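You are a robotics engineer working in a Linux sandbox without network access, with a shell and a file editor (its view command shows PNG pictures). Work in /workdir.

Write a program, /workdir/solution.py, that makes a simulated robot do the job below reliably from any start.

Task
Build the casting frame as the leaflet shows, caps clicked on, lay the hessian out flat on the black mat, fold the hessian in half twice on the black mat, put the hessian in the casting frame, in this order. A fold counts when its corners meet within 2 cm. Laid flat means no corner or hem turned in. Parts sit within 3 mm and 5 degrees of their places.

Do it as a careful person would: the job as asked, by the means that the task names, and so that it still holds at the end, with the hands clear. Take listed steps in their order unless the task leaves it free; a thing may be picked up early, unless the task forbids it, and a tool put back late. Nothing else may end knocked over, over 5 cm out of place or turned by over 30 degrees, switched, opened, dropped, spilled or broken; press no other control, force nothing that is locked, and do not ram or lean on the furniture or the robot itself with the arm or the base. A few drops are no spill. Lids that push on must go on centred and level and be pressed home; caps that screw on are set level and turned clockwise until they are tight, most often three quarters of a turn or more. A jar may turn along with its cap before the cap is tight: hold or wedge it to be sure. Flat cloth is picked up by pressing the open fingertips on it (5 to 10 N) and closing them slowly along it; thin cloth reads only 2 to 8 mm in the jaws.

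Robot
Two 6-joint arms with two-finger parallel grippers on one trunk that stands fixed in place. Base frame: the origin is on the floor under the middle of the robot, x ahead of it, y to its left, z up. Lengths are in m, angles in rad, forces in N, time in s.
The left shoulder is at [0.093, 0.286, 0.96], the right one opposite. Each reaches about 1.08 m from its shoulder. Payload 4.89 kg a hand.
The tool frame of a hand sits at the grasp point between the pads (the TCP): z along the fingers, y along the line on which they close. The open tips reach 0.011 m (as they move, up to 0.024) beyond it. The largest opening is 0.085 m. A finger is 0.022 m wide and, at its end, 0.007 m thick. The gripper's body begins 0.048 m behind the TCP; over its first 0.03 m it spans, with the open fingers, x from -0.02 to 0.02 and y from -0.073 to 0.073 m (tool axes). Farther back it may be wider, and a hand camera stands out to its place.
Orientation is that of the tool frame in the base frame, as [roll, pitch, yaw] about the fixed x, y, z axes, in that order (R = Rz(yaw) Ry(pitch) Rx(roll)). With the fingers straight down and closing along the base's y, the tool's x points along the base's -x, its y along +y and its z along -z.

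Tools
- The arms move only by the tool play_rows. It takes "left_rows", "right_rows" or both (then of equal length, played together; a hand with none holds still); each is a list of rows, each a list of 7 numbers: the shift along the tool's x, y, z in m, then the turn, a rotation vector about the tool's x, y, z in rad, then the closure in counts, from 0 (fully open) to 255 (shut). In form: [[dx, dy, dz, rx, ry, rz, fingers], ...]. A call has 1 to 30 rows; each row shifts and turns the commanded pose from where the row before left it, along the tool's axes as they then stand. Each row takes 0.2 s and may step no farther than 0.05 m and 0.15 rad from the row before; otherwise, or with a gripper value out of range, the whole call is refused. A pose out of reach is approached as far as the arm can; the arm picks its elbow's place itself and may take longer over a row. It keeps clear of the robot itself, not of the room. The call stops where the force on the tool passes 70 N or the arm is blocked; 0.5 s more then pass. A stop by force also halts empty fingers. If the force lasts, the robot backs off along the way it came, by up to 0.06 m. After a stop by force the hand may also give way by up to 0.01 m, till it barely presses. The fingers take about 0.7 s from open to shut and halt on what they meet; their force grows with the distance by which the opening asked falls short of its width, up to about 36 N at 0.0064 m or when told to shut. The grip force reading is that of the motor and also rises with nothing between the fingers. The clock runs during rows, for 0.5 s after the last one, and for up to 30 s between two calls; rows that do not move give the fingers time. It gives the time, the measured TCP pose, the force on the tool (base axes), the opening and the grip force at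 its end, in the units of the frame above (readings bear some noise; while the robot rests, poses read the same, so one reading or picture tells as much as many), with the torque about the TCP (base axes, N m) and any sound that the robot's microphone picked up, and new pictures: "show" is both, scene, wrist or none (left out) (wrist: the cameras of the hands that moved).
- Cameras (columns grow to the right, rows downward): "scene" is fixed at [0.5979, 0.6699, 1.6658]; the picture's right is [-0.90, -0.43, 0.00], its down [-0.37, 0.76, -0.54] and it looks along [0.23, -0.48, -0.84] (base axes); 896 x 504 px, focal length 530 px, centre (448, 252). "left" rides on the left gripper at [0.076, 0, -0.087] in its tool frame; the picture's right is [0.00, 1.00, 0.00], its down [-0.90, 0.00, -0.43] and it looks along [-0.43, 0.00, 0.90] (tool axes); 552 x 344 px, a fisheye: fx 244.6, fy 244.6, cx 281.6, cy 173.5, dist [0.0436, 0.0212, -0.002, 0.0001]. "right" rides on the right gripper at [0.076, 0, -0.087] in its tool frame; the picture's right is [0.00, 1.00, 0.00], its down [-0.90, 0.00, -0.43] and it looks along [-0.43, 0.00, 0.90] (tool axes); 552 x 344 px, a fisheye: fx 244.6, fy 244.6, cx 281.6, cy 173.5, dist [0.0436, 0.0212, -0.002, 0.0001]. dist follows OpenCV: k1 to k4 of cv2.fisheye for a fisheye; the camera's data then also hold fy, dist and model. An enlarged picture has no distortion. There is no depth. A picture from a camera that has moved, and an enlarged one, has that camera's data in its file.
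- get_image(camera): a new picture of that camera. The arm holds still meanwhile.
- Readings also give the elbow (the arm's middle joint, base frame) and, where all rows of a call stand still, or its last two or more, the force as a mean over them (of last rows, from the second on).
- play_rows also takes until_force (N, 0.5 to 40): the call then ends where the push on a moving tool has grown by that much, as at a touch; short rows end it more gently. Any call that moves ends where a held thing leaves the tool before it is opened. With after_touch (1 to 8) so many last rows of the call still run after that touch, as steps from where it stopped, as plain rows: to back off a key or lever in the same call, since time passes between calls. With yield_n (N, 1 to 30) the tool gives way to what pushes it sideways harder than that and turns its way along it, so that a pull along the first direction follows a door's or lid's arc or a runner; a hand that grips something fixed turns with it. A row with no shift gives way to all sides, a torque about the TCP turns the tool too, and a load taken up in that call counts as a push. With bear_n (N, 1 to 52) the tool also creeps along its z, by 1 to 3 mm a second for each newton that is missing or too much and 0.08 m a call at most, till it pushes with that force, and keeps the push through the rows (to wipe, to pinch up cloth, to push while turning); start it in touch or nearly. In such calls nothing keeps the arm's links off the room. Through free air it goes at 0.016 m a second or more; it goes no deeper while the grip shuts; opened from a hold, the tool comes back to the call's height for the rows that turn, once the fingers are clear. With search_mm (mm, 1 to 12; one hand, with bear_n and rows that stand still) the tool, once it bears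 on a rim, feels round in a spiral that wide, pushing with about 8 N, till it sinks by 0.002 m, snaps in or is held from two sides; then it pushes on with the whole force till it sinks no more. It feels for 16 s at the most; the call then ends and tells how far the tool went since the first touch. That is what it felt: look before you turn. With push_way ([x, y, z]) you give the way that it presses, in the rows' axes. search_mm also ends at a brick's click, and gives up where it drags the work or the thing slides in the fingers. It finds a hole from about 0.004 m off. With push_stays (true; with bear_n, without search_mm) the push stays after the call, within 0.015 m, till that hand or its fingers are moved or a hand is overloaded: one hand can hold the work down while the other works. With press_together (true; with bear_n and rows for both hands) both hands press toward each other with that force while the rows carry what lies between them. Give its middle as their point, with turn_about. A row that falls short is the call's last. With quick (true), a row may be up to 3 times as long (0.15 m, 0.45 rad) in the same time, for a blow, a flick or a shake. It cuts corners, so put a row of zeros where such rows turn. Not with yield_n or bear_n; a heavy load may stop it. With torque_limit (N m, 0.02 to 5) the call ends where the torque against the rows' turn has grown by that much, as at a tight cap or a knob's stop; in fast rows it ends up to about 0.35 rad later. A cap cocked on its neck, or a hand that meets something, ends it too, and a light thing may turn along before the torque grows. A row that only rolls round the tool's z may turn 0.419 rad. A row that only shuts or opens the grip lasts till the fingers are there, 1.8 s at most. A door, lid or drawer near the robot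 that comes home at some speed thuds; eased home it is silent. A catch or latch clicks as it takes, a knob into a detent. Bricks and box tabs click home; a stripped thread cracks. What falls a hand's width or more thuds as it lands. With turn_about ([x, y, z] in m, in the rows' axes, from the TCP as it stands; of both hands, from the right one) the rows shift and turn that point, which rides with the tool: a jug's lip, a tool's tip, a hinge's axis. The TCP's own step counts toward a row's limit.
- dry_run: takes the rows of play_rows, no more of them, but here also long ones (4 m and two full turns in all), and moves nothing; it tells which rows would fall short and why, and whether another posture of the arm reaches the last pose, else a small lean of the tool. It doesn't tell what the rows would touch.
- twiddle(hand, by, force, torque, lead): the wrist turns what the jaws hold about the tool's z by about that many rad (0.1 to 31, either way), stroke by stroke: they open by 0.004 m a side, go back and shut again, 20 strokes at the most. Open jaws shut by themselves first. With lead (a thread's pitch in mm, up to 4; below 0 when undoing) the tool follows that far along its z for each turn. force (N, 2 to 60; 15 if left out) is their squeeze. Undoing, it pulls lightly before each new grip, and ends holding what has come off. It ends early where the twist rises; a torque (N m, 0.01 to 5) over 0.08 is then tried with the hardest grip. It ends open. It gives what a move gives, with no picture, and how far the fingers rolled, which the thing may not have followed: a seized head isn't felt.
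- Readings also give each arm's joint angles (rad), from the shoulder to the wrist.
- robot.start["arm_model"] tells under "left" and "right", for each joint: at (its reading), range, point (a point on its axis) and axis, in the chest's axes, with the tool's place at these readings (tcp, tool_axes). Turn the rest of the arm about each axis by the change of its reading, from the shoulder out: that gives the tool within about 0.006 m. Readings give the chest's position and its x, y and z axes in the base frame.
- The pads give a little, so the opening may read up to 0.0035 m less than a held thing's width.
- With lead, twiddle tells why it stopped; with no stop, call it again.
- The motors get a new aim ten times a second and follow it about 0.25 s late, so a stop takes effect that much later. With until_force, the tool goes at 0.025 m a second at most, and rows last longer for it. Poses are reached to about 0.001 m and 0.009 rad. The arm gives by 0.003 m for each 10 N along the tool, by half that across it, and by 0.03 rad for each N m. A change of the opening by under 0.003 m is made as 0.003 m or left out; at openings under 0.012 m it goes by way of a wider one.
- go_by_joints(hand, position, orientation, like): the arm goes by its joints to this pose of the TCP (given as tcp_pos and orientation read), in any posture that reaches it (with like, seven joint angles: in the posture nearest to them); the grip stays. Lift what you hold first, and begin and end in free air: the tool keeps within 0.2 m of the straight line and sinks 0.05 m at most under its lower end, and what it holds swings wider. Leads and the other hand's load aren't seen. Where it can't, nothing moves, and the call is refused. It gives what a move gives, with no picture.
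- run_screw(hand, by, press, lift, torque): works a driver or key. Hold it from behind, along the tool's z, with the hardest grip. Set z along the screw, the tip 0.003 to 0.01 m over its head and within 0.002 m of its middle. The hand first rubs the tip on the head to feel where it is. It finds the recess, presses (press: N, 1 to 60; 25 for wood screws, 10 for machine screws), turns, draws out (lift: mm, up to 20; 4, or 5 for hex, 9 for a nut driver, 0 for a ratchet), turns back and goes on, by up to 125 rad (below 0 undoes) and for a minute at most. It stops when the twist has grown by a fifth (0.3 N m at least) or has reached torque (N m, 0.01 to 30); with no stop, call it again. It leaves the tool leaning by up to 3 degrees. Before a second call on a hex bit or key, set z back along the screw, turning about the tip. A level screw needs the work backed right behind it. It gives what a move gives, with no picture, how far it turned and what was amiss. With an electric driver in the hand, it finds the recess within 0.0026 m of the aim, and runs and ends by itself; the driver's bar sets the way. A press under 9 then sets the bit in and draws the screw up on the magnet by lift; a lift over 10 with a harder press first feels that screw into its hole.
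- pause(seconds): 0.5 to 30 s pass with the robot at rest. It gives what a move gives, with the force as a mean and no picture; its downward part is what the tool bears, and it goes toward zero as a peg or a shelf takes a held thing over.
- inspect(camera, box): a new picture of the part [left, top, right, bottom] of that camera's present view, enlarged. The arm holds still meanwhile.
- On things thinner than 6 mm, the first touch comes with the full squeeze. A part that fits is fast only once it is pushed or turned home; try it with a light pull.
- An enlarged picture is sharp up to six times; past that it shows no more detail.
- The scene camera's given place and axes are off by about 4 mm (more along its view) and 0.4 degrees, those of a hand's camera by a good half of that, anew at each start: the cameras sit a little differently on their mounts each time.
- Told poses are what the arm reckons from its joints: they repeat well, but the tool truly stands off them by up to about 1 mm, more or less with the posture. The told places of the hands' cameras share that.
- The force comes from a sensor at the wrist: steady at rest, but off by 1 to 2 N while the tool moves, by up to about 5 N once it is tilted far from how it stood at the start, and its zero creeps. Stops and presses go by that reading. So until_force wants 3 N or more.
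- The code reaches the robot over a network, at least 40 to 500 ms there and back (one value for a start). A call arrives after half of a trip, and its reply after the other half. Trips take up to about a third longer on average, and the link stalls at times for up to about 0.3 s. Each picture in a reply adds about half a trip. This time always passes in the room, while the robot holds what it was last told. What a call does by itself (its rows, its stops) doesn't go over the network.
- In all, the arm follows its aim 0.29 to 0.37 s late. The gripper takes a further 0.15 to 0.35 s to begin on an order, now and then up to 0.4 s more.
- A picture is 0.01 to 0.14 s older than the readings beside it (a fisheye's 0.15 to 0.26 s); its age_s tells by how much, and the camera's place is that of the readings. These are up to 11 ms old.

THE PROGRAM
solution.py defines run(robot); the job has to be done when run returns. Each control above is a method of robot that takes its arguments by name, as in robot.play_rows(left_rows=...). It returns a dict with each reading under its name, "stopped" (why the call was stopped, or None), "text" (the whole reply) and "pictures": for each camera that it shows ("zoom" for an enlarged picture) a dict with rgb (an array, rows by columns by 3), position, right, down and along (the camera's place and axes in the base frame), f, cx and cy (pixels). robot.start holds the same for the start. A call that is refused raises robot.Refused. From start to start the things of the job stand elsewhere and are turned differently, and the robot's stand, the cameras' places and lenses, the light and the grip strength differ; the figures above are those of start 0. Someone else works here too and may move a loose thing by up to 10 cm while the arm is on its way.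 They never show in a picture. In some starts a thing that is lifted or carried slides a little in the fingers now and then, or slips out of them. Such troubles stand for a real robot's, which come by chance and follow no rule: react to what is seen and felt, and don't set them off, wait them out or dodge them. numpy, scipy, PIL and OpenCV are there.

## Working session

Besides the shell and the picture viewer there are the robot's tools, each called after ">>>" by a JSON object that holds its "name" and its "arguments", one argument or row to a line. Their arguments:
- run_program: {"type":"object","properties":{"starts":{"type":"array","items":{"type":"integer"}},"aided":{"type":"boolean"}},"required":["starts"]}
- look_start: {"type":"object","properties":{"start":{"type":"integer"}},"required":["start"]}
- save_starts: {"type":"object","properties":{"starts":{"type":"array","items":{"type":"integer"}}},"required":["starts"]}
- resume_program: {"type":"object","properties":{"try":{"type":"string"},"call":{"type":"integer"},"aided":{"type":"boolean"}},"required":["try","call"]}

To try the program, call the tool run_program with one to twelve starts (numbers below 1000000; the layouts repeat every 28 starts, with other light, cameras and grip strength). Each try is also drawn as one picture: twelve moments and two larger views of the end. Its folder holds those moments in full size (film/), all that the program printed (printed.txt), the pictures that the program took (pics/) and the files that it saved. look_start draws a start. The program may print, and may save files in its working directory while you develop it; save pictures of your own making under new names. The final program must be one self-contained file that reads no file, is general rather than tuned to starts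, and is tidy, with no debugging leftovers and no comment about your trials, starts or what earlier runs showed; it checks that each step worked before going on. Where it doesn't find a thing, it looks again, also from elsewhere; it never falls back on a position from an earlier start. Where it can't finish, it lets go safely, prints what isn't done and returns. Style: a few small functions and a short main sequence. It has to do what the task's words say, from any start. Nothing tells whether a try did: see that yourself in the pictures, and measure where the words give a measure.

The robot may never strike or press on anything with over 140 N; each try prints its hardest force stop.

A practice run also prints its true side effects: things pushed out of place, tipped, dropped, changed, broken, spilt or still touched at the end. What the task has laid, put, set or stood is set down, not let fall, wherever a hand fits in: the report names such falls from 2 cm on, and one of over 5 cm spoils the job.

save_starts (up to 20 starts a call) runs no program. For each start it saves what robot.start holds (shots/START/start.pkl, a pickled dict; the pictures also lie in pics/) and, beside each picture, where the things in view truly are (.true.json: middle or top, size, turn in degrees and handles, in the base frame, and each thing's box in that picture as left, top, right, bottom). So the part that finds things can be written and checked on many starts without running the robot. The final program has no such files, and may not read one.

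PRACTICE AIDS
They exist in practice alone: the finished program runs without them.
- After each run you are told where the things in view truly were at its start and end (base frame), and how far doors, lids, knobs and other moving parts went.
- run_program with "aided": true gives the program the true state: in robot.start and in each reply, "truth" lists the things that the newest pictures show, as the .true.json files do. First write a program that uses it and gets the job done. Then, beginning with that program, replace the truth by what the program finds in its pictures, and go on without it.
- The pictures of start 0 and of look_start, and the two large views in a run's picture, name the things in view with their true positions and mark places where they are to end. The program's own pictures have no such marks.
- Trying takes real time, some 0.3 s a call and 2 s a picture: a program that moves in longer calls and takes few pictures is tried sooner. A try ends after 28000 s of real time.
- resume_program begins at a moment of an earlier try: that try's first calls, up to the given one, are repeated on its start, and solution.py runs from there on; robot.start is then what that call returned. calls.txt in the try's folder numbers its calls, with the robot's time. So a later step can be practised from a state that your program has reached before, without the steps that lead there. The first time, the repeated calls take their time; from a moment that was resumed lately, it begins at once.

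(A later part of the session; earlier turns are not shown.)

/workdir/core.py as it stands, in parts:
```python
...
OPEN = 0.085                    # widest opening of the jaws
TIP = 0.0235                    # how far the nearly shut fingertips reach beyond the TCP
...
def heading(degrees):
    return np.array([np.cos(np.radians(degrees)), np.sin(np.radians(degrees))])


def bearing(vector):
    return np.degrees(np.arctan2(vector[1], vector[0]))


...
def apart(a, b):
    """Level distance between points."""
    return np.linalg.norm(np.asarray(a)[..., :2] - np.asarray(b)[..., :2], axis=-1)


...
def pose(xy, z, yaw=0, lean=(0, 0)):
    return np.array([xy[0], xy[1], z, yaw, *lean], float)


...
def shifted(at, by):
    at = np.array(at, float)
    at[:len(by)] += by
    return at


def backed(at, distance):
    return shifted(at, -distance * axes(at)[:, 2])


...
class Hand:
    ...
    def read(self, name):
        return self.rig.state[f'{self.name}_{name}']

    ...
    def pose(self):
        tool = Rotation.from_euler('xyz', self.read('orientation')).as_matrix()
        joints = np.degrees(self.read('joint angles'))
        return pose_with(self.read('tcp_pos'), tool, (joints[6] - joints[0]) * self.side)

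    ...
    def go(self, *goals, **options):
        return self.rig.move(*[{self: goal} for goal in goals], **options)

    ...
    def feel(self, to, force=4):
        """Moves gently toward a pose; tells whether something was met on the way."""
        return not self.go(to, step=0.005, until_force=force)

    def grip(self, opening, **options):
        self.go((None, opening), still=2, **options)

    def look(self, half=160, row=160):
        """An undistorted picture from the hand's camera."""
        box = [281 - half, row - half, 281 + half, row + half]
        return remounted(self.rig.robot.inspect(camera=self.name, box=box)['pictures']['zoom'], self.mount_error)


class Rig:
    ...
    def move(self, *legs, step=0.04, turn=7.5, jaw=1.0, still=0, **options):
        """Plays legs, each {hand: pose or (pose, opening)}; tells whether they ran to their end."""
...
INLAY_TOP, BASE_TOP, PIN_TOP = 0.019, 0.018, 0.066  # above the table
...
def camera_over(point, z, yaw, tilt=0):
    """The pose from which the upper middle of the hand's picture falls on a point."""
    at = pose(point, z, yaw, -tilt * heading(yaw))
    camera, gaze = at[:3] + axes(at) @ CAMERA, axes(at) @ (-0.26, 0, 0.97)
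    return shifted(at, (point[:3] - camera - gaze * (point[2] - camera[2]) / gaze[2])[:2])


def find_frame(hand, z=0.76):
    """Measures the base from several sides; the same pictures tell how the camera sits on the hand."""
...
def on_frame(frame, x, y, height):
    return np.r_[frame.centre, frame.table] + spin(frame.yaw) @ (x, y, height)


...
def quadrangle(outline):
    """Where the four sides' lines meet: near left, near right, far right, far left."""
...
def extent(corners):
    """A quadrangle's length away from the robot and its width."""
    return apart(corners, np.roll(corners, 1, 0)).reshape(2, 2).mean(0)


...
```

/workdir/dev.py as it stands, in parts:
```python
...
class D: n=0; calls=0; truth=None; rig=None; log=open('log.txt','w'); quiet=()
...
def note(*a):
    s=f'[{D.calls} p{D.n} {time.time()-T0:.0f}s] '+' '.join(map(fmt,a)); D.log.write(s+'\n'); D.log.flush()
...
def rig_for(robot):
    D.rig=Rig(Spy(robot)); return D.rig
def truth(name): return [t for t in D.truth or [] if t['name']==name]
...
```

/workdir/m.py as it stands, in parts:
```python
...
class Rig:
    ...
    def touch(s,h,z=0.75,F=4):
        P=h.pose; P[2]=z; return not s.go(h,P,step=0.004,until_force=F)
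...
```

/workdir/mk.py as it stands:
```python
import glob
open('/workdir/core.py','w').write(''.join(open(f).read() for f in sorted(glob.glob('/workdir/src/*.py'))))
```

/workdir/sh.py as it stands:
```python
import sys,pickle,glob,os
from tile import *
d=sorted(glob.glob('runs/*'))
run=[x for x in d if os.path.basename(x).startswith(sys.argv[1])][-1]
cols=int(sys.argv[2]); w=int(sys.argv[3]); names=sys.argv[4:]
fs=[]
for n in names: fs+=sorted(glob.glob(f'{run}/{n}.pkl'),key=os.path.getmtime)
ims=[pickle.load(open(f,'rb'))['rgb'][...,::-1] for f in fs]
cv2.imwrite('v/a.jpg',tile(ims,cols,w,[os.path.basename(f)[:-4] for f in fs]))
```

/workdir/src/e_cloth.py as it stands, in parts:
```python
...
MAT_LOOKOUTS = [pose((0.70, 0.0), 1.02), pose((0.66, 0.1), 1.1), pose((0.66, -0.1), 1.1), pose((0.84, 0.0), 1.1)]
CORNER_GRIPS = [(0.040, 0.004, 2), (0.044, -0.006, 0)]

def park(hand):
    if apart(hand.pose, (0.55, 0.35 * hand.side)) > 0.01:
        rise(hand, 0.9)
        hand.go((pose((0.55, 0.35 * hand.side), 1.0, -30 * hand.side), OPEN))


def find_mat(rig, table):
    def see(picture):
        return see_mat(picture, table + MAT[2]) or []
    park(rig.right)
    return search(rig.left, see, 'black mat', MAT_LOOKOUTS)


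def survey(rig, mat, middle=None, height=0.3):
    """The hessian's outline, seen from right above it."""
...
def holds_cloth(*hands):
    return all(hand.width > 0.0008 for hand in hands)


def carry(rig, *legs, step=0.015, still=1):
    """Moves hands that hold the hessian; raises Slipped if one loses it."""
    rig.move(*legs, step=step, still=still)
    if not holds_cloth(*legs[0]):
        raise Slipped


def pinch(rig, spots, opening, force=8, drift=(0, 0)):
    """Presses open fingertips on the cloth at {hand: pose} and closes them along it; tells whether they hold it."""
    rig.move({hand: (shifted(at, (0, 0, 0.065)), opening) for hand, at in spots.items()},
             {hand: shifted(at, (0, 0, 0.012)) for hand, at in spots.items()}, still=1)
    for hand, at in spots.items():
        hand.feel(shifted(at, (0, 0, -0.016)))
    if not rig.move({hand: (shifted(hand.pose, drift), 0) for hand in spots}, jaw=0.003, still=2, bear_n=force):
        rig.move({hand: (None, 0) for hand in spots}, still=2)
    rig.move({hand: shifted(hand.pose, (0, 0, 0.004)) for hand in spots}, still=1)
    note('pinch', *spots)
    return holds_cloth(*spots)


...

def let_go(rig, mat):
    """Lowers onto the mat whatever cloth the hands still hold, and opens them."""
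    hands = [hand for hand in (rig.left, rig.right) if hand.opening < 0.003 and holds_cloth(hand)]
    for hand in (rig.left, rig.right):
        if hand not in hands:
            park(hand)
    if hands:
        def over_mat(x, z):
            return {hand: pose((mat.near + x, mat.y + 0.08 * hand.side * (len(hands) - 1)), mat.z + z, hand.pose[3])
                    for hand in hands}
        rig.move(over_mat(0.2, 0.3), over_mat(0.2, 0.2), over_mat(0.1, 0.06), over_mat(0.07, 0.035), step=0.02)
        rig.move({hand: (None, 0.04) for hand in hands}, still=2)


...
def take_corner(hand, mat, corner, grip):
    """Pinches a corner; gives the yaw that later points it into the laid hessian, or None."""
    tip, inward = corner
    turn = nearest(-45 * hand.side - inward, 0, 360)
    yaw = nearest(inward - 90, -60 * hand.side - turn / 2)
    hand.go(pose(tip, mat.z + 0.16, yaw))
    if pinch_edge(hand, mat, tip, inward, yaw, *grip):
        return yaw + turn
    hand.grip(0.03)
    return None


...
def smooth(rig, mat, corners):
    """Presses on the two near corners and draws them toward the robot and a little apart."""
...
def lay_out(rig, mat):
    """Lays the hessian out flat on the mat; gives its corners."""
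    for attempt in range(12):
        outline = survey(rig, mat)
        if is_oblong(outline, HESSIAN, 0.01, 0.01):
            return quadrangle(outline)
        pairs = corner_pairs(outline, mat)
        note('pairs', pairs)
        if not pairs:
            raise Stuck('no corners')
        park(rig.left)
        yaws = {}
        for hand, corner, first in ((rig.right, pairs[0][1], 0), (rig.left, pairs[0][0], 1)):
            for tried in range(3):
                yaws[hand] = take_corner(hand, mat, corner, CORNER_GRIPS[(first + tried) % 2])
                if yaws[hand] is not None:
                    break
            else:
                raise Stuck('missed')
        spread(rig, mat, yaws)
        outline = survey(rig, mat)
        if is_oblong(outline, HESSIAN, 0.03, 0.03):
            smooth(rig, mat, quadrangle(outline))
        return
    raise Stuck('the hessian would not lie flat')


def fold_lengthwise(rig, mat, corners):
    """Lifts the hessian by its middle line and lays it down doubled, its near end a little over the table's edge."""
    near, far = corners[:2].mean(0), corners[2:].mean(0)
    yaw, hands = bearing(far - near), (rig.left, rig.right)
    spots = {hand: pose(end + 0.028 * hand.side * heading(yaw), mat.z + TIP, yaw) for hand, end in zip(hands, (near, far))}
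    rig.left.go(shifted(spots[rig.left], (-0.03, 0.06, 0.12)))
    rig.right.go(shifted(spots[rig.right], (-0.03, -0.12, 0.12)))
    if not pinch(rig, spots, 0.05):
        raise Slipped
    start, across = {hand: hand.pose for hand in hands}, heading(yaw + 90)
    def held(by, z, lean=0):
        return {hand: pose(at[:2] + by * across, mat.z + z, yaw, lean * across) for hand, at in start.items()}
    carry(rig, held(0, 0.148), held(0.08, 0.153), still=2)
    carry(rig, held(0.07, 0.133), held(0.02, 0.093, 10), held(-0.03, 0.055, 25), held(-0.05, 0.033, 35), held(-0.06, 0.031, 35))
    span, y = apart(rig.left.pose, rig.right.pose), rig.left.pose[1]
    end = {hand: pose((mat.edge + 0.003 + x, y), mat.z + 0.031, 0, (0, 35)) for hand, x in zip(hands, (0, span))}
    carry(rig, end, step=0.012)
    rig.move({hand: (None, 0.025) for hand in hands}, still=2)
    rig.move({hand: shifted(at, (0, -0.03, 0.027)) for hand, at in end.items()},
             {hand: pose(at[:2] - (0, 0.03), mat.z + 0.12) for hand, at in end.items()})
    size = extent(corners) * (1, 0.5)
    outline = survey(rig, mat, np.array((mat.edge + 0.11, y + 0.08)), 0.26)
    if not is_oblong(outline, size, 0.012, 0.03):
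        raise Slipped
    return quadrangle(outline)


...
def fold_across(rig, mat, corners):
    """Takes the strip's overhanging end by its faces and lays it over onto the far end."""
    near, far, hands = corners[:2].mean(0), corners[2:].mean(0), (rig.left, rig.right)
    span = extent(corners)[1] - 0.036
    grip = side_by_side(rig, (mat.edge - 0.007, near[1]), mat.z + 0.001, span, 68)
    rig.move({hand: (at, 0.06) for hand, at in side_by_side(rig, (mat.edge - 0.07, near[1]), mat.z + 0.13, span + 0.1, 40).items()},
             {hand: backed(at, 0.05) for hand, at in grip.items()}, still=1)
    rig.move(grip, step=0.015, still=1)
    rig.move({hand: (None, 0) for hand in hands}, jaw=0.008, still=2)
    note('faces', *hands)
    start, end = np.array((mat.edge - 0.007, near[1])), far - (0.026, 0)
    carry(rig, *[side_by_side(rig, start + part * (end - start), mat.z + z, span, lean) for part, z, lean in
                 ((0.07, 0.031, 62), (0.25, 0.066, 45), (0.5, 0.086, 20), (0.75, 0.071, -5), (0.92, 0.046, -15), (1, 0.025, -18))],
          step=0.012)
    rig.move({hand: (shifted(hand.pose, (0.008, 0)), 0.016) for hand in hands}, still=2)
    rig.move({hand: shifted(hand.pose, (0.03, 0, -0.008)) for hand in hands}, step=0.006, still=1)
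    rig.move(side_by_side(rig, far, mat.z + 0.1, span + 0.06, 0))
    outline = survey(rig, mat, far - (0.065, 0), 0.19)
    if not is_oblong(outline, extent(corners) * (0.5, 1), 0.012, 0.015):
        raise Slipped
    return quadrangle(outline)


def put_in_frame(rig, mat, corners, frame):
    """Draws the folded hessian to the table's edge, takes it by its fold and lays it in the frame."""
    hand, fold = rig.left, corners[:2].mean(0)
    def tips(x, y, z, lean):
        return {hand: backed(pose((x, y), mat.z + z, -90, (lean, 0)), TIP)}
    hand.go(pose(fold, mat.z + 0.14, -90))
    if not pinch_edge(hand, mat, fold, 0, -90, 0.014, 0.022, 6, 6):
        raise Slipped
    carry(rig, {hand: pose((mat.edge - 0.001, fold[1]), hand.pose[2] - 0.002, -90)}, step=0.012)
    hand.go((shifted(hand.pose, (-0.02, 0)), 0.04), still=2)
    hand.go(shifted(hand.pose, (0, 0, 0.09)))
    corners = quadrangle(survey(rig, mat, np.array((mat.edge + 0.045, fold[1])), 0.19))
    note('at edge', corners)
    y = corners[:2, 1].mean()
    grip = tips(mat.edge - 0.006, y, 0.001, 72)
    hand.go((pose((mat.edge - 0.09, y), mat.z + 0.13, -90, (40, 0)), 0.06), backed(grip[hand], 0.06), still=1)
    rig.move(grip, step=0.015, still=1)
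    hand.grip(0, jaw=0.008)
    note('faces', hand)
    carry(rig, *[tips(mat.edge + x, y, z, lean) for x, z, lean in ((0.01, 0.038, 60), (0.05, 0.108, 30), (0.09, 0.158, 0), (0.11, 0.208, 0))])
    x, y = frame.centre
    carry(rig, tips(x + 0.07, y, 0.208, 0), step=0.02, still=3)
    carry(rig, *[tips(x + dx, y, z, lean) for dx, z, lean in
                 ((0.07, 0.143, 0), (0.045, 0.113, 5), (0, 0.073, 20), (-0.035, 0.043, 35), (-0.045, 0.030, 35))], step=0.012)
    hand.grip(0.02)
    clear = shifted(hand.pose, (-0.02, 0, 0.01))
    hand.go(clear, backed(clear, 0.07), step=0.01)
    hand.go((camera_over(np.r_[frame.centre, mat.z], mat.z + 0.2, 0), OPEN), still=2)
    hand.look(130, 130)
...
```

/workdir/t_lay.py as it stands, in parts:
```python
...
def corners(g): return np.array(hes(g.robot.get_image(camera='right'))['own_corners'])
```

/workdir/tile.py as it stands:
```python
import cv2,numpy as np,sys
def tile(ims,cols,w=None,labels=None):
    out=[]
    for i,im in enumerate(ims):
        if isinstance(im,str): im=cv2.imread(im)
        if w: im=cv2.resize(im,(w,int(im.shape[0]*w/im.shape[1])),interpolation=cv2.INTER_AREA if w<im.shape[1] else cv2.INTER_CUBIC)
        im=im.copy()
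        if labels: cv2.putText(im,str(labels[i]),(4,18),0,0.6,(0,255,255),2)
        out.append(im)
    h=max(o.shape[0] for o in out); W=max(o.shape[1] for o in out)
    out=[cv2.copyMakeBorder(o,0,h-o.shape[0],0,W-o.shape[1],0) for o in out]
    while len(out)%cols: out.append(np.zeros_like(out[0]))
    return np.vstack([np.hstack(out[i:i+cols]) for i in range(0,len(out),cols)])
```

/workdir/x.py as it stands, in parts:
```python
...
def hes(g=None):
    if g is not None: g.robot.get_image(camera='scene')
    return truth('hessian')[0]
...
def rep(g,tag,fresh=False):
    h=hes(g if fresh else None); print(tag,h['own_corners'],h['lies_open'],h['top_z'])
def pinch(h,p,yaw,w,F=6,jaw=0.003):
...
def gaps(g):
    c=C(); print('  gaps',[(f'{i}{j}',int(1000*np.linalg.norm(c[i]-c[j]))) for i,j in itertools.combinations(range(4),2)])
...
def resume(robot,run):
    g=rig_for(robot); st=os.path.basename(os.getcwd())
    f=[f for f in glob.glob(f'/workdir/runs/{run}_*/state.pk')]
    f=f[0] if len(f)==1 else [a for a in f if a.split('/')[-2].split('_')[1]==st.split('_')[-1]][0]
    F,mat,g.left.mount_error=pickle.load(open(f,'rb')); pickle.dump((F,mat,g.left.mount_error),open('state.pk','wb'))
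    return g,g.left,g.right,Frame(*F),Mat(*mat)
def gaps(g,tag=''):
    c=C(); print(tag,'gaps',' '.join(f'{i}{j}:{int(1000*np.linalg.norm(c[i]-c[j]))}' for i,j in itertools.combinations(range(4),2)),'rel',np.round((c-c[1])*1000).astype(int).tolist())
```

>>> {"name": "resume_program", "arguments": {
  "try": "053_start31",
  "call": 74,
  "aided": true
}}

```text
start 31: the program ran to its end; ended at 232 s after 36 calls; force stops 0; side effects: none; picture: runs/056_start31/film.png
truly, at the start (base frame, m): long fence middle [0.944, 0.293, 0.759], turned -92.0 degrees; short fence middle [0.984, 0.016, 0.758], turned -93.0 degrees; long fence middle [1.025, 0.327, 0.758], turned -75.0 degrees; short fence middle [1.044, 0.019, 0.758], turned -88.0 degrees; pin cap middle [0.723, 0.47, 0.749], turned 18.0 degrees; pin cap middle [0.687, 0.496, 0.749], turned 1.0 degrees; pin cap middle [0.924, 0.457, 0.749], turned 5.0 degrees; pin cap middle [0.872, 0.49, 0.749], turned 31.0 degrees; hessian middle [0.782, -0.016, 0.759], its own corners [[0.764, 0.093, 0.743], [0.796, -0.004, 0.743], [0.867, -0.114, 0.743], [0.679, -0.031, 0.743]], 35% lying open; black mat top [0.785, -0.015, 0.742], turned -90.0 degrees; casting frame top [0.77, 0.305, 0.761], turned -90.0 degrees; red peg middle [0.79, -0.26, 0.748], turned -95.0 degrees
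truly, at the end (base frame, m): long fence middle [0.944, 0.293, 0.759], turned -92.0 degrees; short fence middle [0.984, 0.016, 0.758], turned -93.0 degrees; long fence middle [1.025, 0.327, 0.758], turned -75.0 degrees; short fence middle [1.044, 0.019, 0.758], turned -88.0 degrees; pin cap middle [0.723, 0.47, 0.749], turned 18.0 degrees; pin cap middle [0.687, 0.496, 0.749], turned 1.0 degrees; pin cap middle [0.924, 0.457, 0.749], turned 5.0 degrees; pin cap middle [0.872, 0.49, 0.749], turned 31.0 degrees; hessian middle [0.783, -0.013, 0.746], its own corners [[0.85, 0.046, 0.745], [0.847, 0.043, 0.743], [0.844, 0.044, 0.759], [0.852, 0.043, 0.751]], 27% lying open; black mat top [0.785, -0.015, 0.742], turned -90.0 degrees; casting frame top [0.77, 0.305, 0.761], turned -90.0 degrees; red peg middle [0.79, -0.26, 0.748], turned -95.0 degrees; yellow peg middle [0.85, -0.26, 0.748], turned -86.0 degrees; blue tin middle [1.03, -0.17, 0.757], turned -90.0 degrees; casting frame leaflet middle [1.185, 0.167, 0.873], turned -89.0 degrees
[ 0.7099 -0.0138] gaps 01:4 02:15 03:7 12:16 13:10 23:11 rel [[3, 3, 2], [0, 0, 0], [-4, 1, 16], [5, 0, 9]]
[ 0.7114 -0.0143  0.7695]
0.02 0.0048 [ 0.7321 -0.0147  0.7687]
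 gaps 01:4 02:15 03:7 12:16 13:9 23:11 rel [[3, 3, 2], [0, 0, 0], [-3, 1, 16], [5, 0, 8]]
[ 0.7123 -0.0148] gaps 01:4 02:15 03:7 12:16 13:10 23:10 rel [[3, 3, 2], [0, 0, 0], [-3, 1, 16], [5, 0, 9]]
[ 0.711  -0.0142  0.7701]
0.014 0.004 [ 0.7285 -0.0152  0.7727]
 gaps 01:4 02:15 03:7 12:16 13:10 23:10 rel [[3, 3, 2], [0, 0, 0], [-3, 1, 16], [5, 0, 9]]
 gaps 01:4 02:15 03:7 12:16 13:9 23:11 rel [[3, 3, 2], [0, 0, 0], [-3, 1, 16], [5, 0, 8]]
```

```bash
cd /workdir && python3 sh.py 056 4 380 'p00[2-57-9]' 'p010'
```

```text
(no output)
```

View /workdir/v/a.jpg

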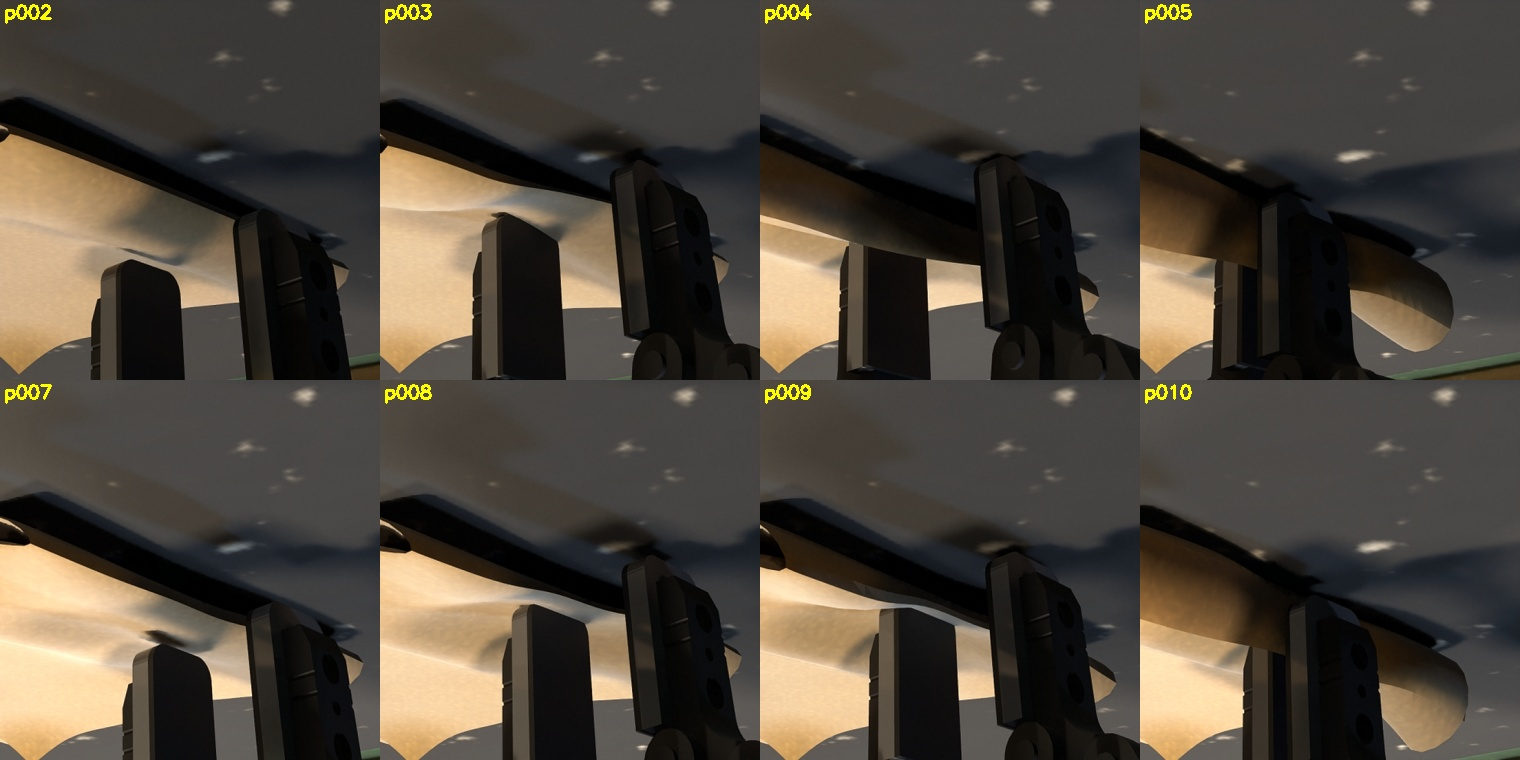

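```bash
cd /workdir && python3 - <<'E'
p='/workdir/src/e_cloth.py'; s=open(p).read()
a=s.index("def pinch(rig"); b=s.index("def let_go")
s=s[:a]+'''def touch(rig, spots, opening):
    """Sets the fingertips down on the cloth at {hand: pose}."""
    rig.move({hand: (shifted(at, (0, 0, 0.065)), opening) for hand, at in spots.items()},
             {hand: shifted(at, (0, 0, 0.014)) for hand, at in spots.items()}, still=1)
    for hand, at in spots.items():
        hand.feel(shifted(at, (0, 0, -0.016)))


def pinch(rig, hands, force, drift=(0, 0)):
    """Presses the open fingertips on the cloth and closes them along it; tells whether they hold it."""
    if not rig.move({hand: (shifted(hand.pose, drift), 0) for hand in hands}, jaw=0.003, still=2, bear_n=force):
        rig.move({hand: (None, 0) for hand in hands}, still=2)
    rig.move({hand: shifted(hand.pose, (0, 0, 0.004)) for hand in hands}, still=1)
    note('pinch', *hands)
    return holds_cloth(*hands)


def pinch_edge(hand, mat, point, inward, yaw, grip):
    """Pinches at an edge: one finger stands inside it and the other sweeps in toward it."""
    way, opening = heading(inward), grip.inside + grip.outside
    at = pose(point + way * (grip.inside - opening / 2), mat.z + 0.001, yaw, grip.tilt * way)
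    touch(hand.rig, {hand: backed(at, TIP)}, opening)
    if grip.draw:
        hand.go(shifted(hand.pose, grip.draw * way), step=0.002, still=1, bear_n=grip.force)
    return pinch(hand.rig, [hand], grip.force, way * opening / 2)


'''+s[b:]
s=s.replace("CORNER_GRIPS = [(0.040, 0.004, 2), (0.044, -0.006, 0)]","""Grip = namedtuple('Grip', 'inside outside tilt force draw')     # draw: a first stroke inward that stands a fold up
CORNER_GRIPS = [Grip(0.040, 0.004, 2, 8, 0), Grip(0.044, -0.006, 0, 8, 0)]
FOLD_GRIP = Grip(0.021, 0.014, 4, 5, 0.006)""")
s=s.replace("yaw, *grip)","yaw, grip)")
a=s.index("    if not pinch(rig, spots, 0.05)"); b=s.index("    size = extent(corners) * (1, 0.5)")
s=s[:a]+'''    touch(rig, spots, 0.05)
    if not pinch(rig, hands, 8):
        raise Slipped
    span, y = apart(rig.left.pose, rig.right.pose), mat.y - 0.08
    def held(x, dy, z, lean=0):
        return {hand: pose((x + span * (hand is rig.right), y + dy), mat.z + z, 0, (0, lean)) for hand in hands}
    x, x_edge = mat.near + 0.04, mat.edge + 0.001
    carry(rig, {hand: shifted(hand.pose, (0, 0, 0.12)) for hand in hands}, held(x, 0.14, 0.153), still=2)
    carry(rig, held(x, 0.13, 0.133), held(x, 0.08, 0.093, 10), held(x, 0.03, 0.055, 25), held(x, 0.01, 0.033, 35), held(x, 0, 0.031, 35))
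    note('laid', [t['own_corners'] for t in truth('hessian')] if rig.robot.get_image(camera='scene') else 0)
    carry(rig, held(x_edge, 0, 0.031, 35), step=0.012)
    rig.move({hand: (None, 0.025) for hand in hands}, still=2)
    rig.move(held(x_edge, -0.03, 0.058, 35), held(x_edge, -0.03, 0.12))
'''+s[b:]
s=s.replace('''    outline = survey(rig, mat, far - (0.065, 0), 0.19)
''','''    survey(rig, mat, far - (0.065, 0), 0.19)
    touch(rig, {rig.left: pose(corners[3] - (0.01, 0.013), mat.z + TIP + 0.004)}, 0)
    rig.left.go(None, still=4, bear_n=8)
    outline = survey(rig, mat, far - (0.065, 0), 0.19)
''')
a=s.index("def put_in_frame")
s=s[:a]+'''def put_in_frame(rig, mat, corners, frame):
    """Takes the folded hessian by its last fold and lays it in the frame."""
    hand, fold, inward = rig.left, corners[:2].mean(0), bearing(corners[0] - corners[1]) - 90
    hand.go(pose(fold, mat.z + 0.14, inward - 90))
    if not pinch_edge(hand, mat, fold, inward, inward - 90, FOLD_GRIP):
        raise Slipped
    def held(x, height):
        return {hand: pose(on_frame(frame, x, 0, 0), frame.table + INLAY_TOP + TIP + height, frame.yaw - 90)}
    carry(rig, {hand: shifted(hand.pose, (0.02, 0, 0.07))}, {hand: pose(fold + (0.07, 0), mat.z + 0.235, -90)})
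    note('hang', [t['own_corners'] for t in truth('hessian')] if rig.robot.get_image(camera='scene') else 0)
    carry(rig, held(0.085, 0.195), step=0.02, still=3)
    carry(rig, *[held(x, height) for x, height in ((0.085, 0.122), (0.06, 0.11), (0.026, 0.094), (-0.012, 0.071),
                                                   (-0.042, 0.047), (-0.058, 0.024), (-0.064, 0.012))], step=0.012)
    hand.feel(held(-0.064, -0.005)[hand])
    note('down', hand, [t['own_corners'] for t in truth('hessian')] if rig.robot.get_image(camera='scene') else 0)
    hand.go((shifted(hand.pose, (-0.006, 0, 0.002)), 0.018), still=2)
    hand.go(shifted(hand.pose, (-0.006, 0, 0.04)), shifted(hand.pose, (-0.006, 0, 0.1)), step=0.015)
    hand.go((camera_over(np.r_[frame.centre, mat.z], mat.z + 0.2, 0), OPEN), still=2)
    hand.look(130, 130)
    note('end', [(t['own_corners'], t['lies_open'], t['top_z']) for t in truth('hessian')])
'''
s=s.replace('''            smooth(rig, mat, quadrangle(outline))
        return
''','''            smooth(rig, mat, quadrangle(outline))
''')
open(p,'w').write(s)
E
python3 mk.py
cat > solution.py <<'E'
import sys; sys.path.insert(0,'/workdir')
from x import *
def run(robot):
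    g=rig_for(robot); L,R=g.left,g.right
    park(R)
    F=find_frame(L); mat=find_mat(g,F.table); note(mat); pickle.dump((tuple(F),tuple(mat),L.mount_error),open('state.pk','wb'))
    try:
        c=lay_out(g,mat); print('flat',D.calls,hes()['lies_open'])
        c=fold_lengthwise(g,mat,c); gaps(g,f'fold1 {D.calls}')
        c=fold_across(g,mat,c); gaps(g,f'fold2 {D.calls}')
        put_in_frame(g,mat,c,F); gaps(g)
    except (Stuck,Slipped) as e: print('FAIL',repr(e),D.calls)
E
```

```text
(no output)
```

>>> {"name": "run_program", "arguments": {
  "starts": [36,37,38,39,40,41],
  "aided": true
}}

```text
start 36: the program ran to its end; ended at 173 s after 69 calls; force stops 0; side effects: none; picture: runs/057_start36/film.png
truly, at the start (base frame, m): long fence middle [0.953, 0.33, 0.758], turned -88.0 degrees; short fence middle [0.985, 0.023, 0.758], turned -88.0 degrees; long fence middle [1.026, 0.291, 0.758], turned -91.0 degrees; short fence middle [1.03, 0.02, 0.758], turned -90.0 degrees; pin cap middle [0.656, 0.474, 0.749], turned -30.0 degrees; pin cap middle [0.733, 0.471, 0.749], turned -27.0 degrees; pin cap middle [0.806, 0.451, 0.749], turned 3.0 degrees; pin cap middle [0.921, 0.483, 0.749], turned -10.0 degrees; hessian middle [0.782, -0.016, 0.759], its own corners [[0.764, 0.093, 0.743], [0.796, -0.004, 0.743], [0.867, -0.114, 0.743], [0.679, -0.031, 0.743]], 35% lying open; black mat top [0.785, -0.015, 0.742], turned -90.0 degrees; casting frame top [0.77, 0.305, 0.761], turned -90.0 degrees
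truly, at the end (base frame, m): long fence middle [0.953, 0.33, 0.758], turned -88.0 degrees; short fence middle [0.985, 0.023, 0.758], turned -88.0 degrees; long fence middle [1.026, 0.291, 0.758], turned -91.0 degrees; short fence middle [1.03, 0.02, 0.758], turned -90.0 degrees; pin cap middle [0.656, 0.474, 0.749], turned -30.0 degrees; pin cap middle [0.733, 0.471, 0.749], turned -27.0 degrees; pin cap middle [0.806, 0.451, 0.749], turned 3.0 degrees; pin cap middle [0.921, 0.483, 0.749], turned -10.0 degrees; hessian middle [0.706, -0.032, 0.744], its own corners [[0.847, 0.025, 0.743], [0.847, 0.014, 0.743], [0.577, 0.032, 0.729], [0.575, 0.031, 0.736]], 50% lying open; black mat top [0.785, -0.015, 0.742], turned -90.0 degrees; casting frame top [0.77, 0.305, 0.761], turned -90.0 degrees; red peg middle [0.79, -0.26, 0.748], turned -95.0 degrees; yellow peg middle [0.85, -0.26, 0.748], turned -86.0 degrees; blue tin middle [1.03, -0.17, 0.757], turned -90.0 degrees; grey t-shirt middle [0.894, -0.53, 0.742], its own corners (two of the hem, then the upper outer ends) [[0.634, -0.712, 0.742], [0.634, -0.348, 0.743], [1.021, -0.255, 0.743], [1.021, -0.805, 0.743]], the middle of its top edge [1.118, -0.53, 0.742], 100% lying open
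flat 51 0.99
FAIL Slipped() 69

start 37: the program ran to its end; ended at 172 s after 69 calls; force stops 0; side effects: none; picture: runs/057_start37/film.png
truly, at the start (base frame, m): long fence middle [0.958, 0.301, 0.758], turned -90.0 degrees; short fence middle [0.987, 0.039, 0.758], turned -95.0 degrees; long fence middle [0.993, 0.302, 0.758], turned -90.0 degrees; short fence middle [1.03, 0.02, 0.758], turned -90.0 degrees; pin cap middle [0.662, 0.451, 0.749], turned 19.0 degrees; pin cap middle [0.716, 0.491, 0.749], turned 28.0 degrees; pin cap middle [0.801, 0.481, 0.749], turned -32.0 degrees; pin cap middle [0.843, 0.459, 0.749], turned 21.0 degrees; hessian middle [0.782, -0.016, 0.759], its own corners [[0.764, 0.093, 0.743], [0.796, -0.004, 0.743], [0.867, -0.114, 0.743], [0.679, -0.031, 0.743]], 35% lying open; black mat top [0.785, -0.015, 0.742], turned -90.0 degrees; casting frame top [0.77, 0.305, 0.761], turned -90.0 degrees; red peg middle [0.79, -0.26, 0.748], turned -95.0 degrees; yellow peg middle [0.85, -0.26, 0.748], turned -86.0 degrees
truly, at the end (base frame, m): long fence middle [0.958, 0.301, 0.758], turned -90.0 degrees; short fence middle [0.987, 0.039, 0.758], turned -95.0 degrees; long fence middle [0.993, 0.302, 0.758], turned -90.0 degrees; short fence middle [1.03, 0.02, 0.758], turned -90.0 degrees; pin cap middle [0.662, 0.451, 0.749], turned 19.0 degrees; pin cap middle [0.716, 0.491, 0.749], turned 28.0 degrees; pin cap middle [0.801, 0.481, 0.749], turned -32.0 degrees; pin cap middle [0.843, 0.459, 0.749], turned 21.0 degrees; hessian middle [0.707, -0.035, 0.743], its own corners [[0.848, 0.02, 0.745], [0.846, 0.018, 0.743], [0.576, 0.026, 0.73], [0.573, 0.024, 0.743]], 51% lying open; black mat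 top [0.785, -0.015, 0.742], turned -90.0 degrees; casting frame top [0.77, 0.305, 0.761], turned -90.0 degrees; red peg middle [0.79, -0.26, 0.748], turned -95.0 degrees; yellow peg middle [0.85, -0.26, 0.748], turned -86.0 degrees; blue tin middle [1.03, -0.17, 0.757], turned -90.0 degrees; grey t-shirt middle [0.894, -0.53, 0.742], its own corners (two of the hem, then the upper outer ends) [[0.634, -0.712, 0.742], [0.634, -0.348, 0.743], [1.021, -0.255, 0.743], [1.021, -0.805, 0.743]], the middle of its top edge [1.118, -0.53, 0.742], 100% lying open
flat 51 1.0
FAIL Slipped() 69

start 38: the program ran to its end; ended at 288 s after 104 calls; force stops 0; side effects: none; picture: runs/057_start38/film.png
truly, at the start (base frame, m): long fence middle [0.953, 0.342, 0.758], turned -88.0 degrees; short fence middle [0.98, 0.02, 0.758], turned -90.0 degrees; long fence middle [1.017, 0.282, 0.758], turned -96.0 degrees; short fence middle [1.03, 0.02, 0.758], turned -90.0 degrees; pin cap middle [0.634, 0.468, 0.749], turned 38.0 degrees; pin cap middle [0.753, 0.497, 0.749], turned 8.0 degrees; pin cap middle [0.811, 0.475, 0.749], turned 1.0 degrees; pin cap middle [0.893, 0.449, 0.749], turned -10.0 degrees; hessian middle [0.782, -0.016, 0.759], its own corners [[0.764, 0.093, 0.743], [0.796, -0.004, 0.743], [0.867, -0.114, 0.743], [0.679, -0.031, 0.743]], 35% lying open; black mat top [0.785, -0.015, 0.742], turned -90.0 degrees; casting frame top [0.77, 0.305, 0.761], turned -90.0 degrees
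truly, at the end (base frame, m): long fence middle [0.953, 0.342, 0.758], turned -88.0 degrees; short fence middle [0.98, 0.02, 0.758], turned -90.0 degrees; long fence middle [1.017, 0.282, 0.758], turned -96.0 degrees; short fence middle [1.03, 0.02, 0.758], turned -90.0 degrees; pin cap middle [0.634, 0.468, 0.749], turned 38.0 degrees; pin cap middle [0.753, 0.497, 0.749], turned 8.0 degrees; pin cap middle [0.811, 0.475, 0.749], turned 1.0 degrees; pin cap middle [0.893, 0.449, 0.749], turned -10.0 degrees; hessian middle [0.76, 0.306, 0.765], its own corners [[0.824, 0.368, 0.762], [0.812, 0.368, 0.762], [0.816, 0.359, 0.783], [0.831, 0.359, 0.775]], 28% lying open; black mat top [0.785, -0.015, 0.742], turned -90.0 degrees; casting frame top [0.77, 0.305, 0.761], turned -90.0 degrees; red peg middle [0.79, -0.26, 0.748], turned -95.0 degrees; yellow peg middle [0.85, -0.26, 0.748], turned -86.0 degrees; casting frame leaflet middle [1.165, 0.12, 0.873], turned -87.0 degrees
flat 51 1.0
fold1 69 gaps 01:7 02:277 03:276 12:270 13:269 23:12 rel [[7, 1, 2], [0, 0, 0], [-270, -6, -16], [-269, 1, -6]]
fold2 88 gaps 01:6 02:27 03:20 12:30 13:26 23:18 rel [[6, 1, 2], [0, 0, 0], [12, -17, 22], [23, -7, 11]]
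 gaps 01:11 02:24 03:17 12:23 13:24 23:17 rel [[12, 0, 0], [0, 0, 0], [4, -9, 21], [19, -9, 13]]

start 39: the program ran to its end; ended at 147 s after 59 calls; force stops 0; side effects: scrim is still touched; picture: runs/057_start39/film.png
truly, at the start (base frame, m): long fence middle [0.939, 0.339, 0.758], turned -89.0 degrees; short fence middle [0.977, 0.027, 0.758], turned -90.0 degrees; long fence middle [1.011, 0.31, 0.758], turned -96.0 degrees; short fence middle [1.012, 0.051, 0.758], turned -90.0 degrees; pin cap middle [0.71, 0.507, 0.749], turned -17.0 degrees; pin cap middle [0.674, 0.468, 0.749], turned -26.0 degrees; pin cap middle [0.76, 0.472, 0.749], turned 24.0 degrees; pin cap middle [0.869, 0.5, 0.749], turned 18.0 degrees; hessian middle [0.782, -0.016, 0.759], its own corners [[0.764, 0.093, 0.743], [0.796, -0.004, 0.743], [0.867, -0.114, 0.743], [0.679, -0.031, 0.743]], 35% lying open; black mat top [0.785, -0.015, 0.742], turned -90.0 degrees; casting frame top [0.77, 0.305, 0.761], turned -90.0 degrees; red peg middle [0.79, -0.26, 0.748], turned -95.0 degrees
truly, at the end (base frame, m): long fence middle [0.939, 0.339, 0.758], turned -89.0 degrees; short fence middle [0.977, 0.027, 0.758], turned -90.0 degrees; long fence middle [1.011, 0.31, 0.758], turned -96.0 degrees; short fence middle [1.012, 0.051, 0.758], turned -90.0 degrees; pin cap middle [0.71, 0.507, 0.749], turned -17.0 degrees; pin cap middle [0.674, 0.468, 0.749], turned -26.0 degrees; pin cap middle [0.76, 0.472, 0.749], turned 24.0 degrees; pin cap middle [0.869, 0.5, 0.749], turned 18.0 degrees; hessian middle [0.77, 0.013, 0.745], its own corners [[0.899, 0.148, 0.743], [0.91, -0.098, 0.743], [0.636, -0.108, 0.744], [0.627, 0.112, 0.743]], 94%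 lying open; black mat top [0.785, -0.015, 0.742], turned -90.0 degrees; casting frame top [0.77, 0.305, 0.761], turned -90.0 degrees; blue tin middle [1.03, -0.17, 0.757], turned -90.0 degrees; yellow peg middle [0.85, -0.26, 0.748], turned -86.0 degrees; red peg middle [0.79, -0.26, 0.748], turned -95.0 degrees; casting frame leaflet middle [1.186, 0.17, 0.873], turned -90.0 degrees
flat 51 1.0
FAIL Slipped() 59

start 40: the program ran to its end; ended at 288 s after 104 calls; force stops 0; side effects: none; picture: runs/057_start40/film.png
truly, at the start (base frame, m): long fence middle [0.939, 0.346, 0.758], turned -89.0 degrees; short fence middle [0.985, 0.018, 0.758], turned -95.0 degrees; long fence middle [1.008, 0.295, 0.758], turned -93.0 degrees; short fence middle [1.032, 0.027, 0.758], turned -90.0 degrees; pin cap middle [0.633, 0.465, 0.749], turned 22.0 degrees; pin cap middle [0.685, 0.471, 0.749], turned 23.0 degrees; pin cap middle [0.752, 0.497, 0.749], turned -32.0 degrees; pin cap middle [0.793, 0.481, 0.749], turned 14.0 degrees; hessian middle [0.782, -0.016, 0.759], its own corners [[0.764, 0.093, 0.743], [0.796, -0.004, 0.743], [0.867, -0.114, 0.743], [0.679, -0.031, 0.743]], 35% lying open; black mat top [0.785, -0.015, 0.742], turned -90.0 degrees; casting frame top [0.77, 0.305, 0.761], turned -90.0 degrees; red peg middle [0.79, -0.26, 0.748], turned -95.0 degrees
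truly, at the end (base frame, m): long fence middle [0.939, 0.346, 0.758], turned -89.0 degrees; short fence middle [0.985, 0.018, 0.758], turned -95.0 degrees; long fence middle [1.008, 0.295, 0.758], turned -93.0 degrees; short fence middle [1.032, 0.027, 0.758], turned -90.0 degrees; pin cap middle [0.633, 0.465, 0.749], turned 22.0 degrees; pin cap middle [0.685, 0.471, 0.749], turned 23.0 degrees; pin cap middle [0.752, 0.497, 0.749], turned -32.0 degrees; pin cap middle [0.793, 0.481, 0.749], turned 14.0 degrees; hessian middle [0.759, 0.308, 0.765], its own corners [[0.824, 0.368, 0.763], [0.813, 0.368, 0.762], [0.825, 0.367, 0.775], [0.828, 0.364, 0.771]], 27% lying open; black mat top [0.785, -0.015, 0.742], turned -90.0 degrees; casting frame top [0.77, 0.305, 0.761], turned -90.0 degrees; red peg middle [0.79, -0.26, 0.748], turned -95.0 degrees; yellow peg middle [0.85, -0.26, 0.748], turned -86.0 degrees; casting frame leaflet middle [1.174, 0.173, 0.873], turned -94.0 degrees
flat 51 1.0
fold1 69 gaps 01:6 02:277 03:277 12:271 13:271 23:7 rel [[6, 1, 2], [0, 0, 0], [-271, 5, -12], [-271, 7, -5]]
fold2 88 gaps 01:5 02:15 03:16 12:19 13:20 23:4 rel [[5, 2, 2], [0, 0, 0], [16, -3, 11], [19, -3, 8]]
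 gaps 01:11 02:12 03:9 12:17 13:17 23:5 rel [[11, 0, 1], [0, 0, 0], [12, -1, 13], [15, -4, 9]]

start 41: the program ran to its end; ended at 127 s after 58 calls; force stops 0; side effects: scrim is still touched; picture: runs/057_start41/film.png
truly, at the start (base frame, m): long fence middle [0.953, 0.307, 0.758], turned -92.0 degrees; short fence middle [0.992, 0.048, 0.758], turned -92.0 degrees; long fence middle [1.035, 0.297, 0.758], turned -90.0 degrees; short fence middle [1.031, 0.048, 0.758], turned -90.0 degrees; pin cap middle [0.64, 0.452, 0.749], turned 11.0 degrees; pin cap middle [0.809, 0.508, 0.749], turned 4.0 degrees; pin cap middle [0.789, 0.464, 0.749], turned -32.0 degrees; pin cap middle [0.95, 0.473, 0.749], turned -7.0 degrees; hessian middle [0.782, -0.016, 0.759], its own corners [[0.764, 0.093, 0.743], [0.796, -0.004, 0.743], [0.867, -0.114, 0.743], [0.679, -0.031, 0.743]], 35% lying open; black mat top [0.785, -0.015, 0.742], turned -90.0 degrees; casting frame top [0.77, 0.305, 0.761], turned -90.0 degrees; red peg middle [0.79, -0.26, 0.748], turned -95.0 degrees
truly, at the end (base frame, m): long fence middle [0.953, 0.307, 0.758], turned -92.0 degrees; short fence middle [0.992, 0.048, 0.758], turned -92.0 degrees; long fence middle [1.035, 0.297, 0.758], turned -90.0 degrees; short fence middle [1.031, 0.048, 0.758], turned -90.0 degrees; pin cap middle [0.64, 0.452, 0.749], turned 11.0 degrees; pin cap middle [0.809, 0.508, 0.749], turned 4.0 degrees; pin cap middle [0.789, 0.464, 0.749], turned -32.0 degrees; pin cap middle [0.95, 0.473, 0.749], turned -7.0 degrees; hessian middle [0.771, 0.012, 0.744], its own corners [[0.901, 0.146, 0.743], [0.911, -0.099, 0.743], [0.636, -0.108, 0.746], [0.629, 0.111, 0.743]], 93%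 lying open; black mat top [0.785, -0.015, 0.742], turned -90.0 degrees; casting frame top [0.77, 0.305, 0.761], turned -90.0 degrees; blue tin middle [1.03, -0.17, 0.757], turned -90.0 degrees; yellow peg middle [0.85, -0.26, 0.748], turned -86.0 degrees; red peg middle [0.79, -0.26, 0.748], turned -95.0 degrees; casting frame leaflet middle [1.167, 0.254, 0.873], turned -87.0 degrees
flat 51 1.0
FAIL Slipped() 58
```

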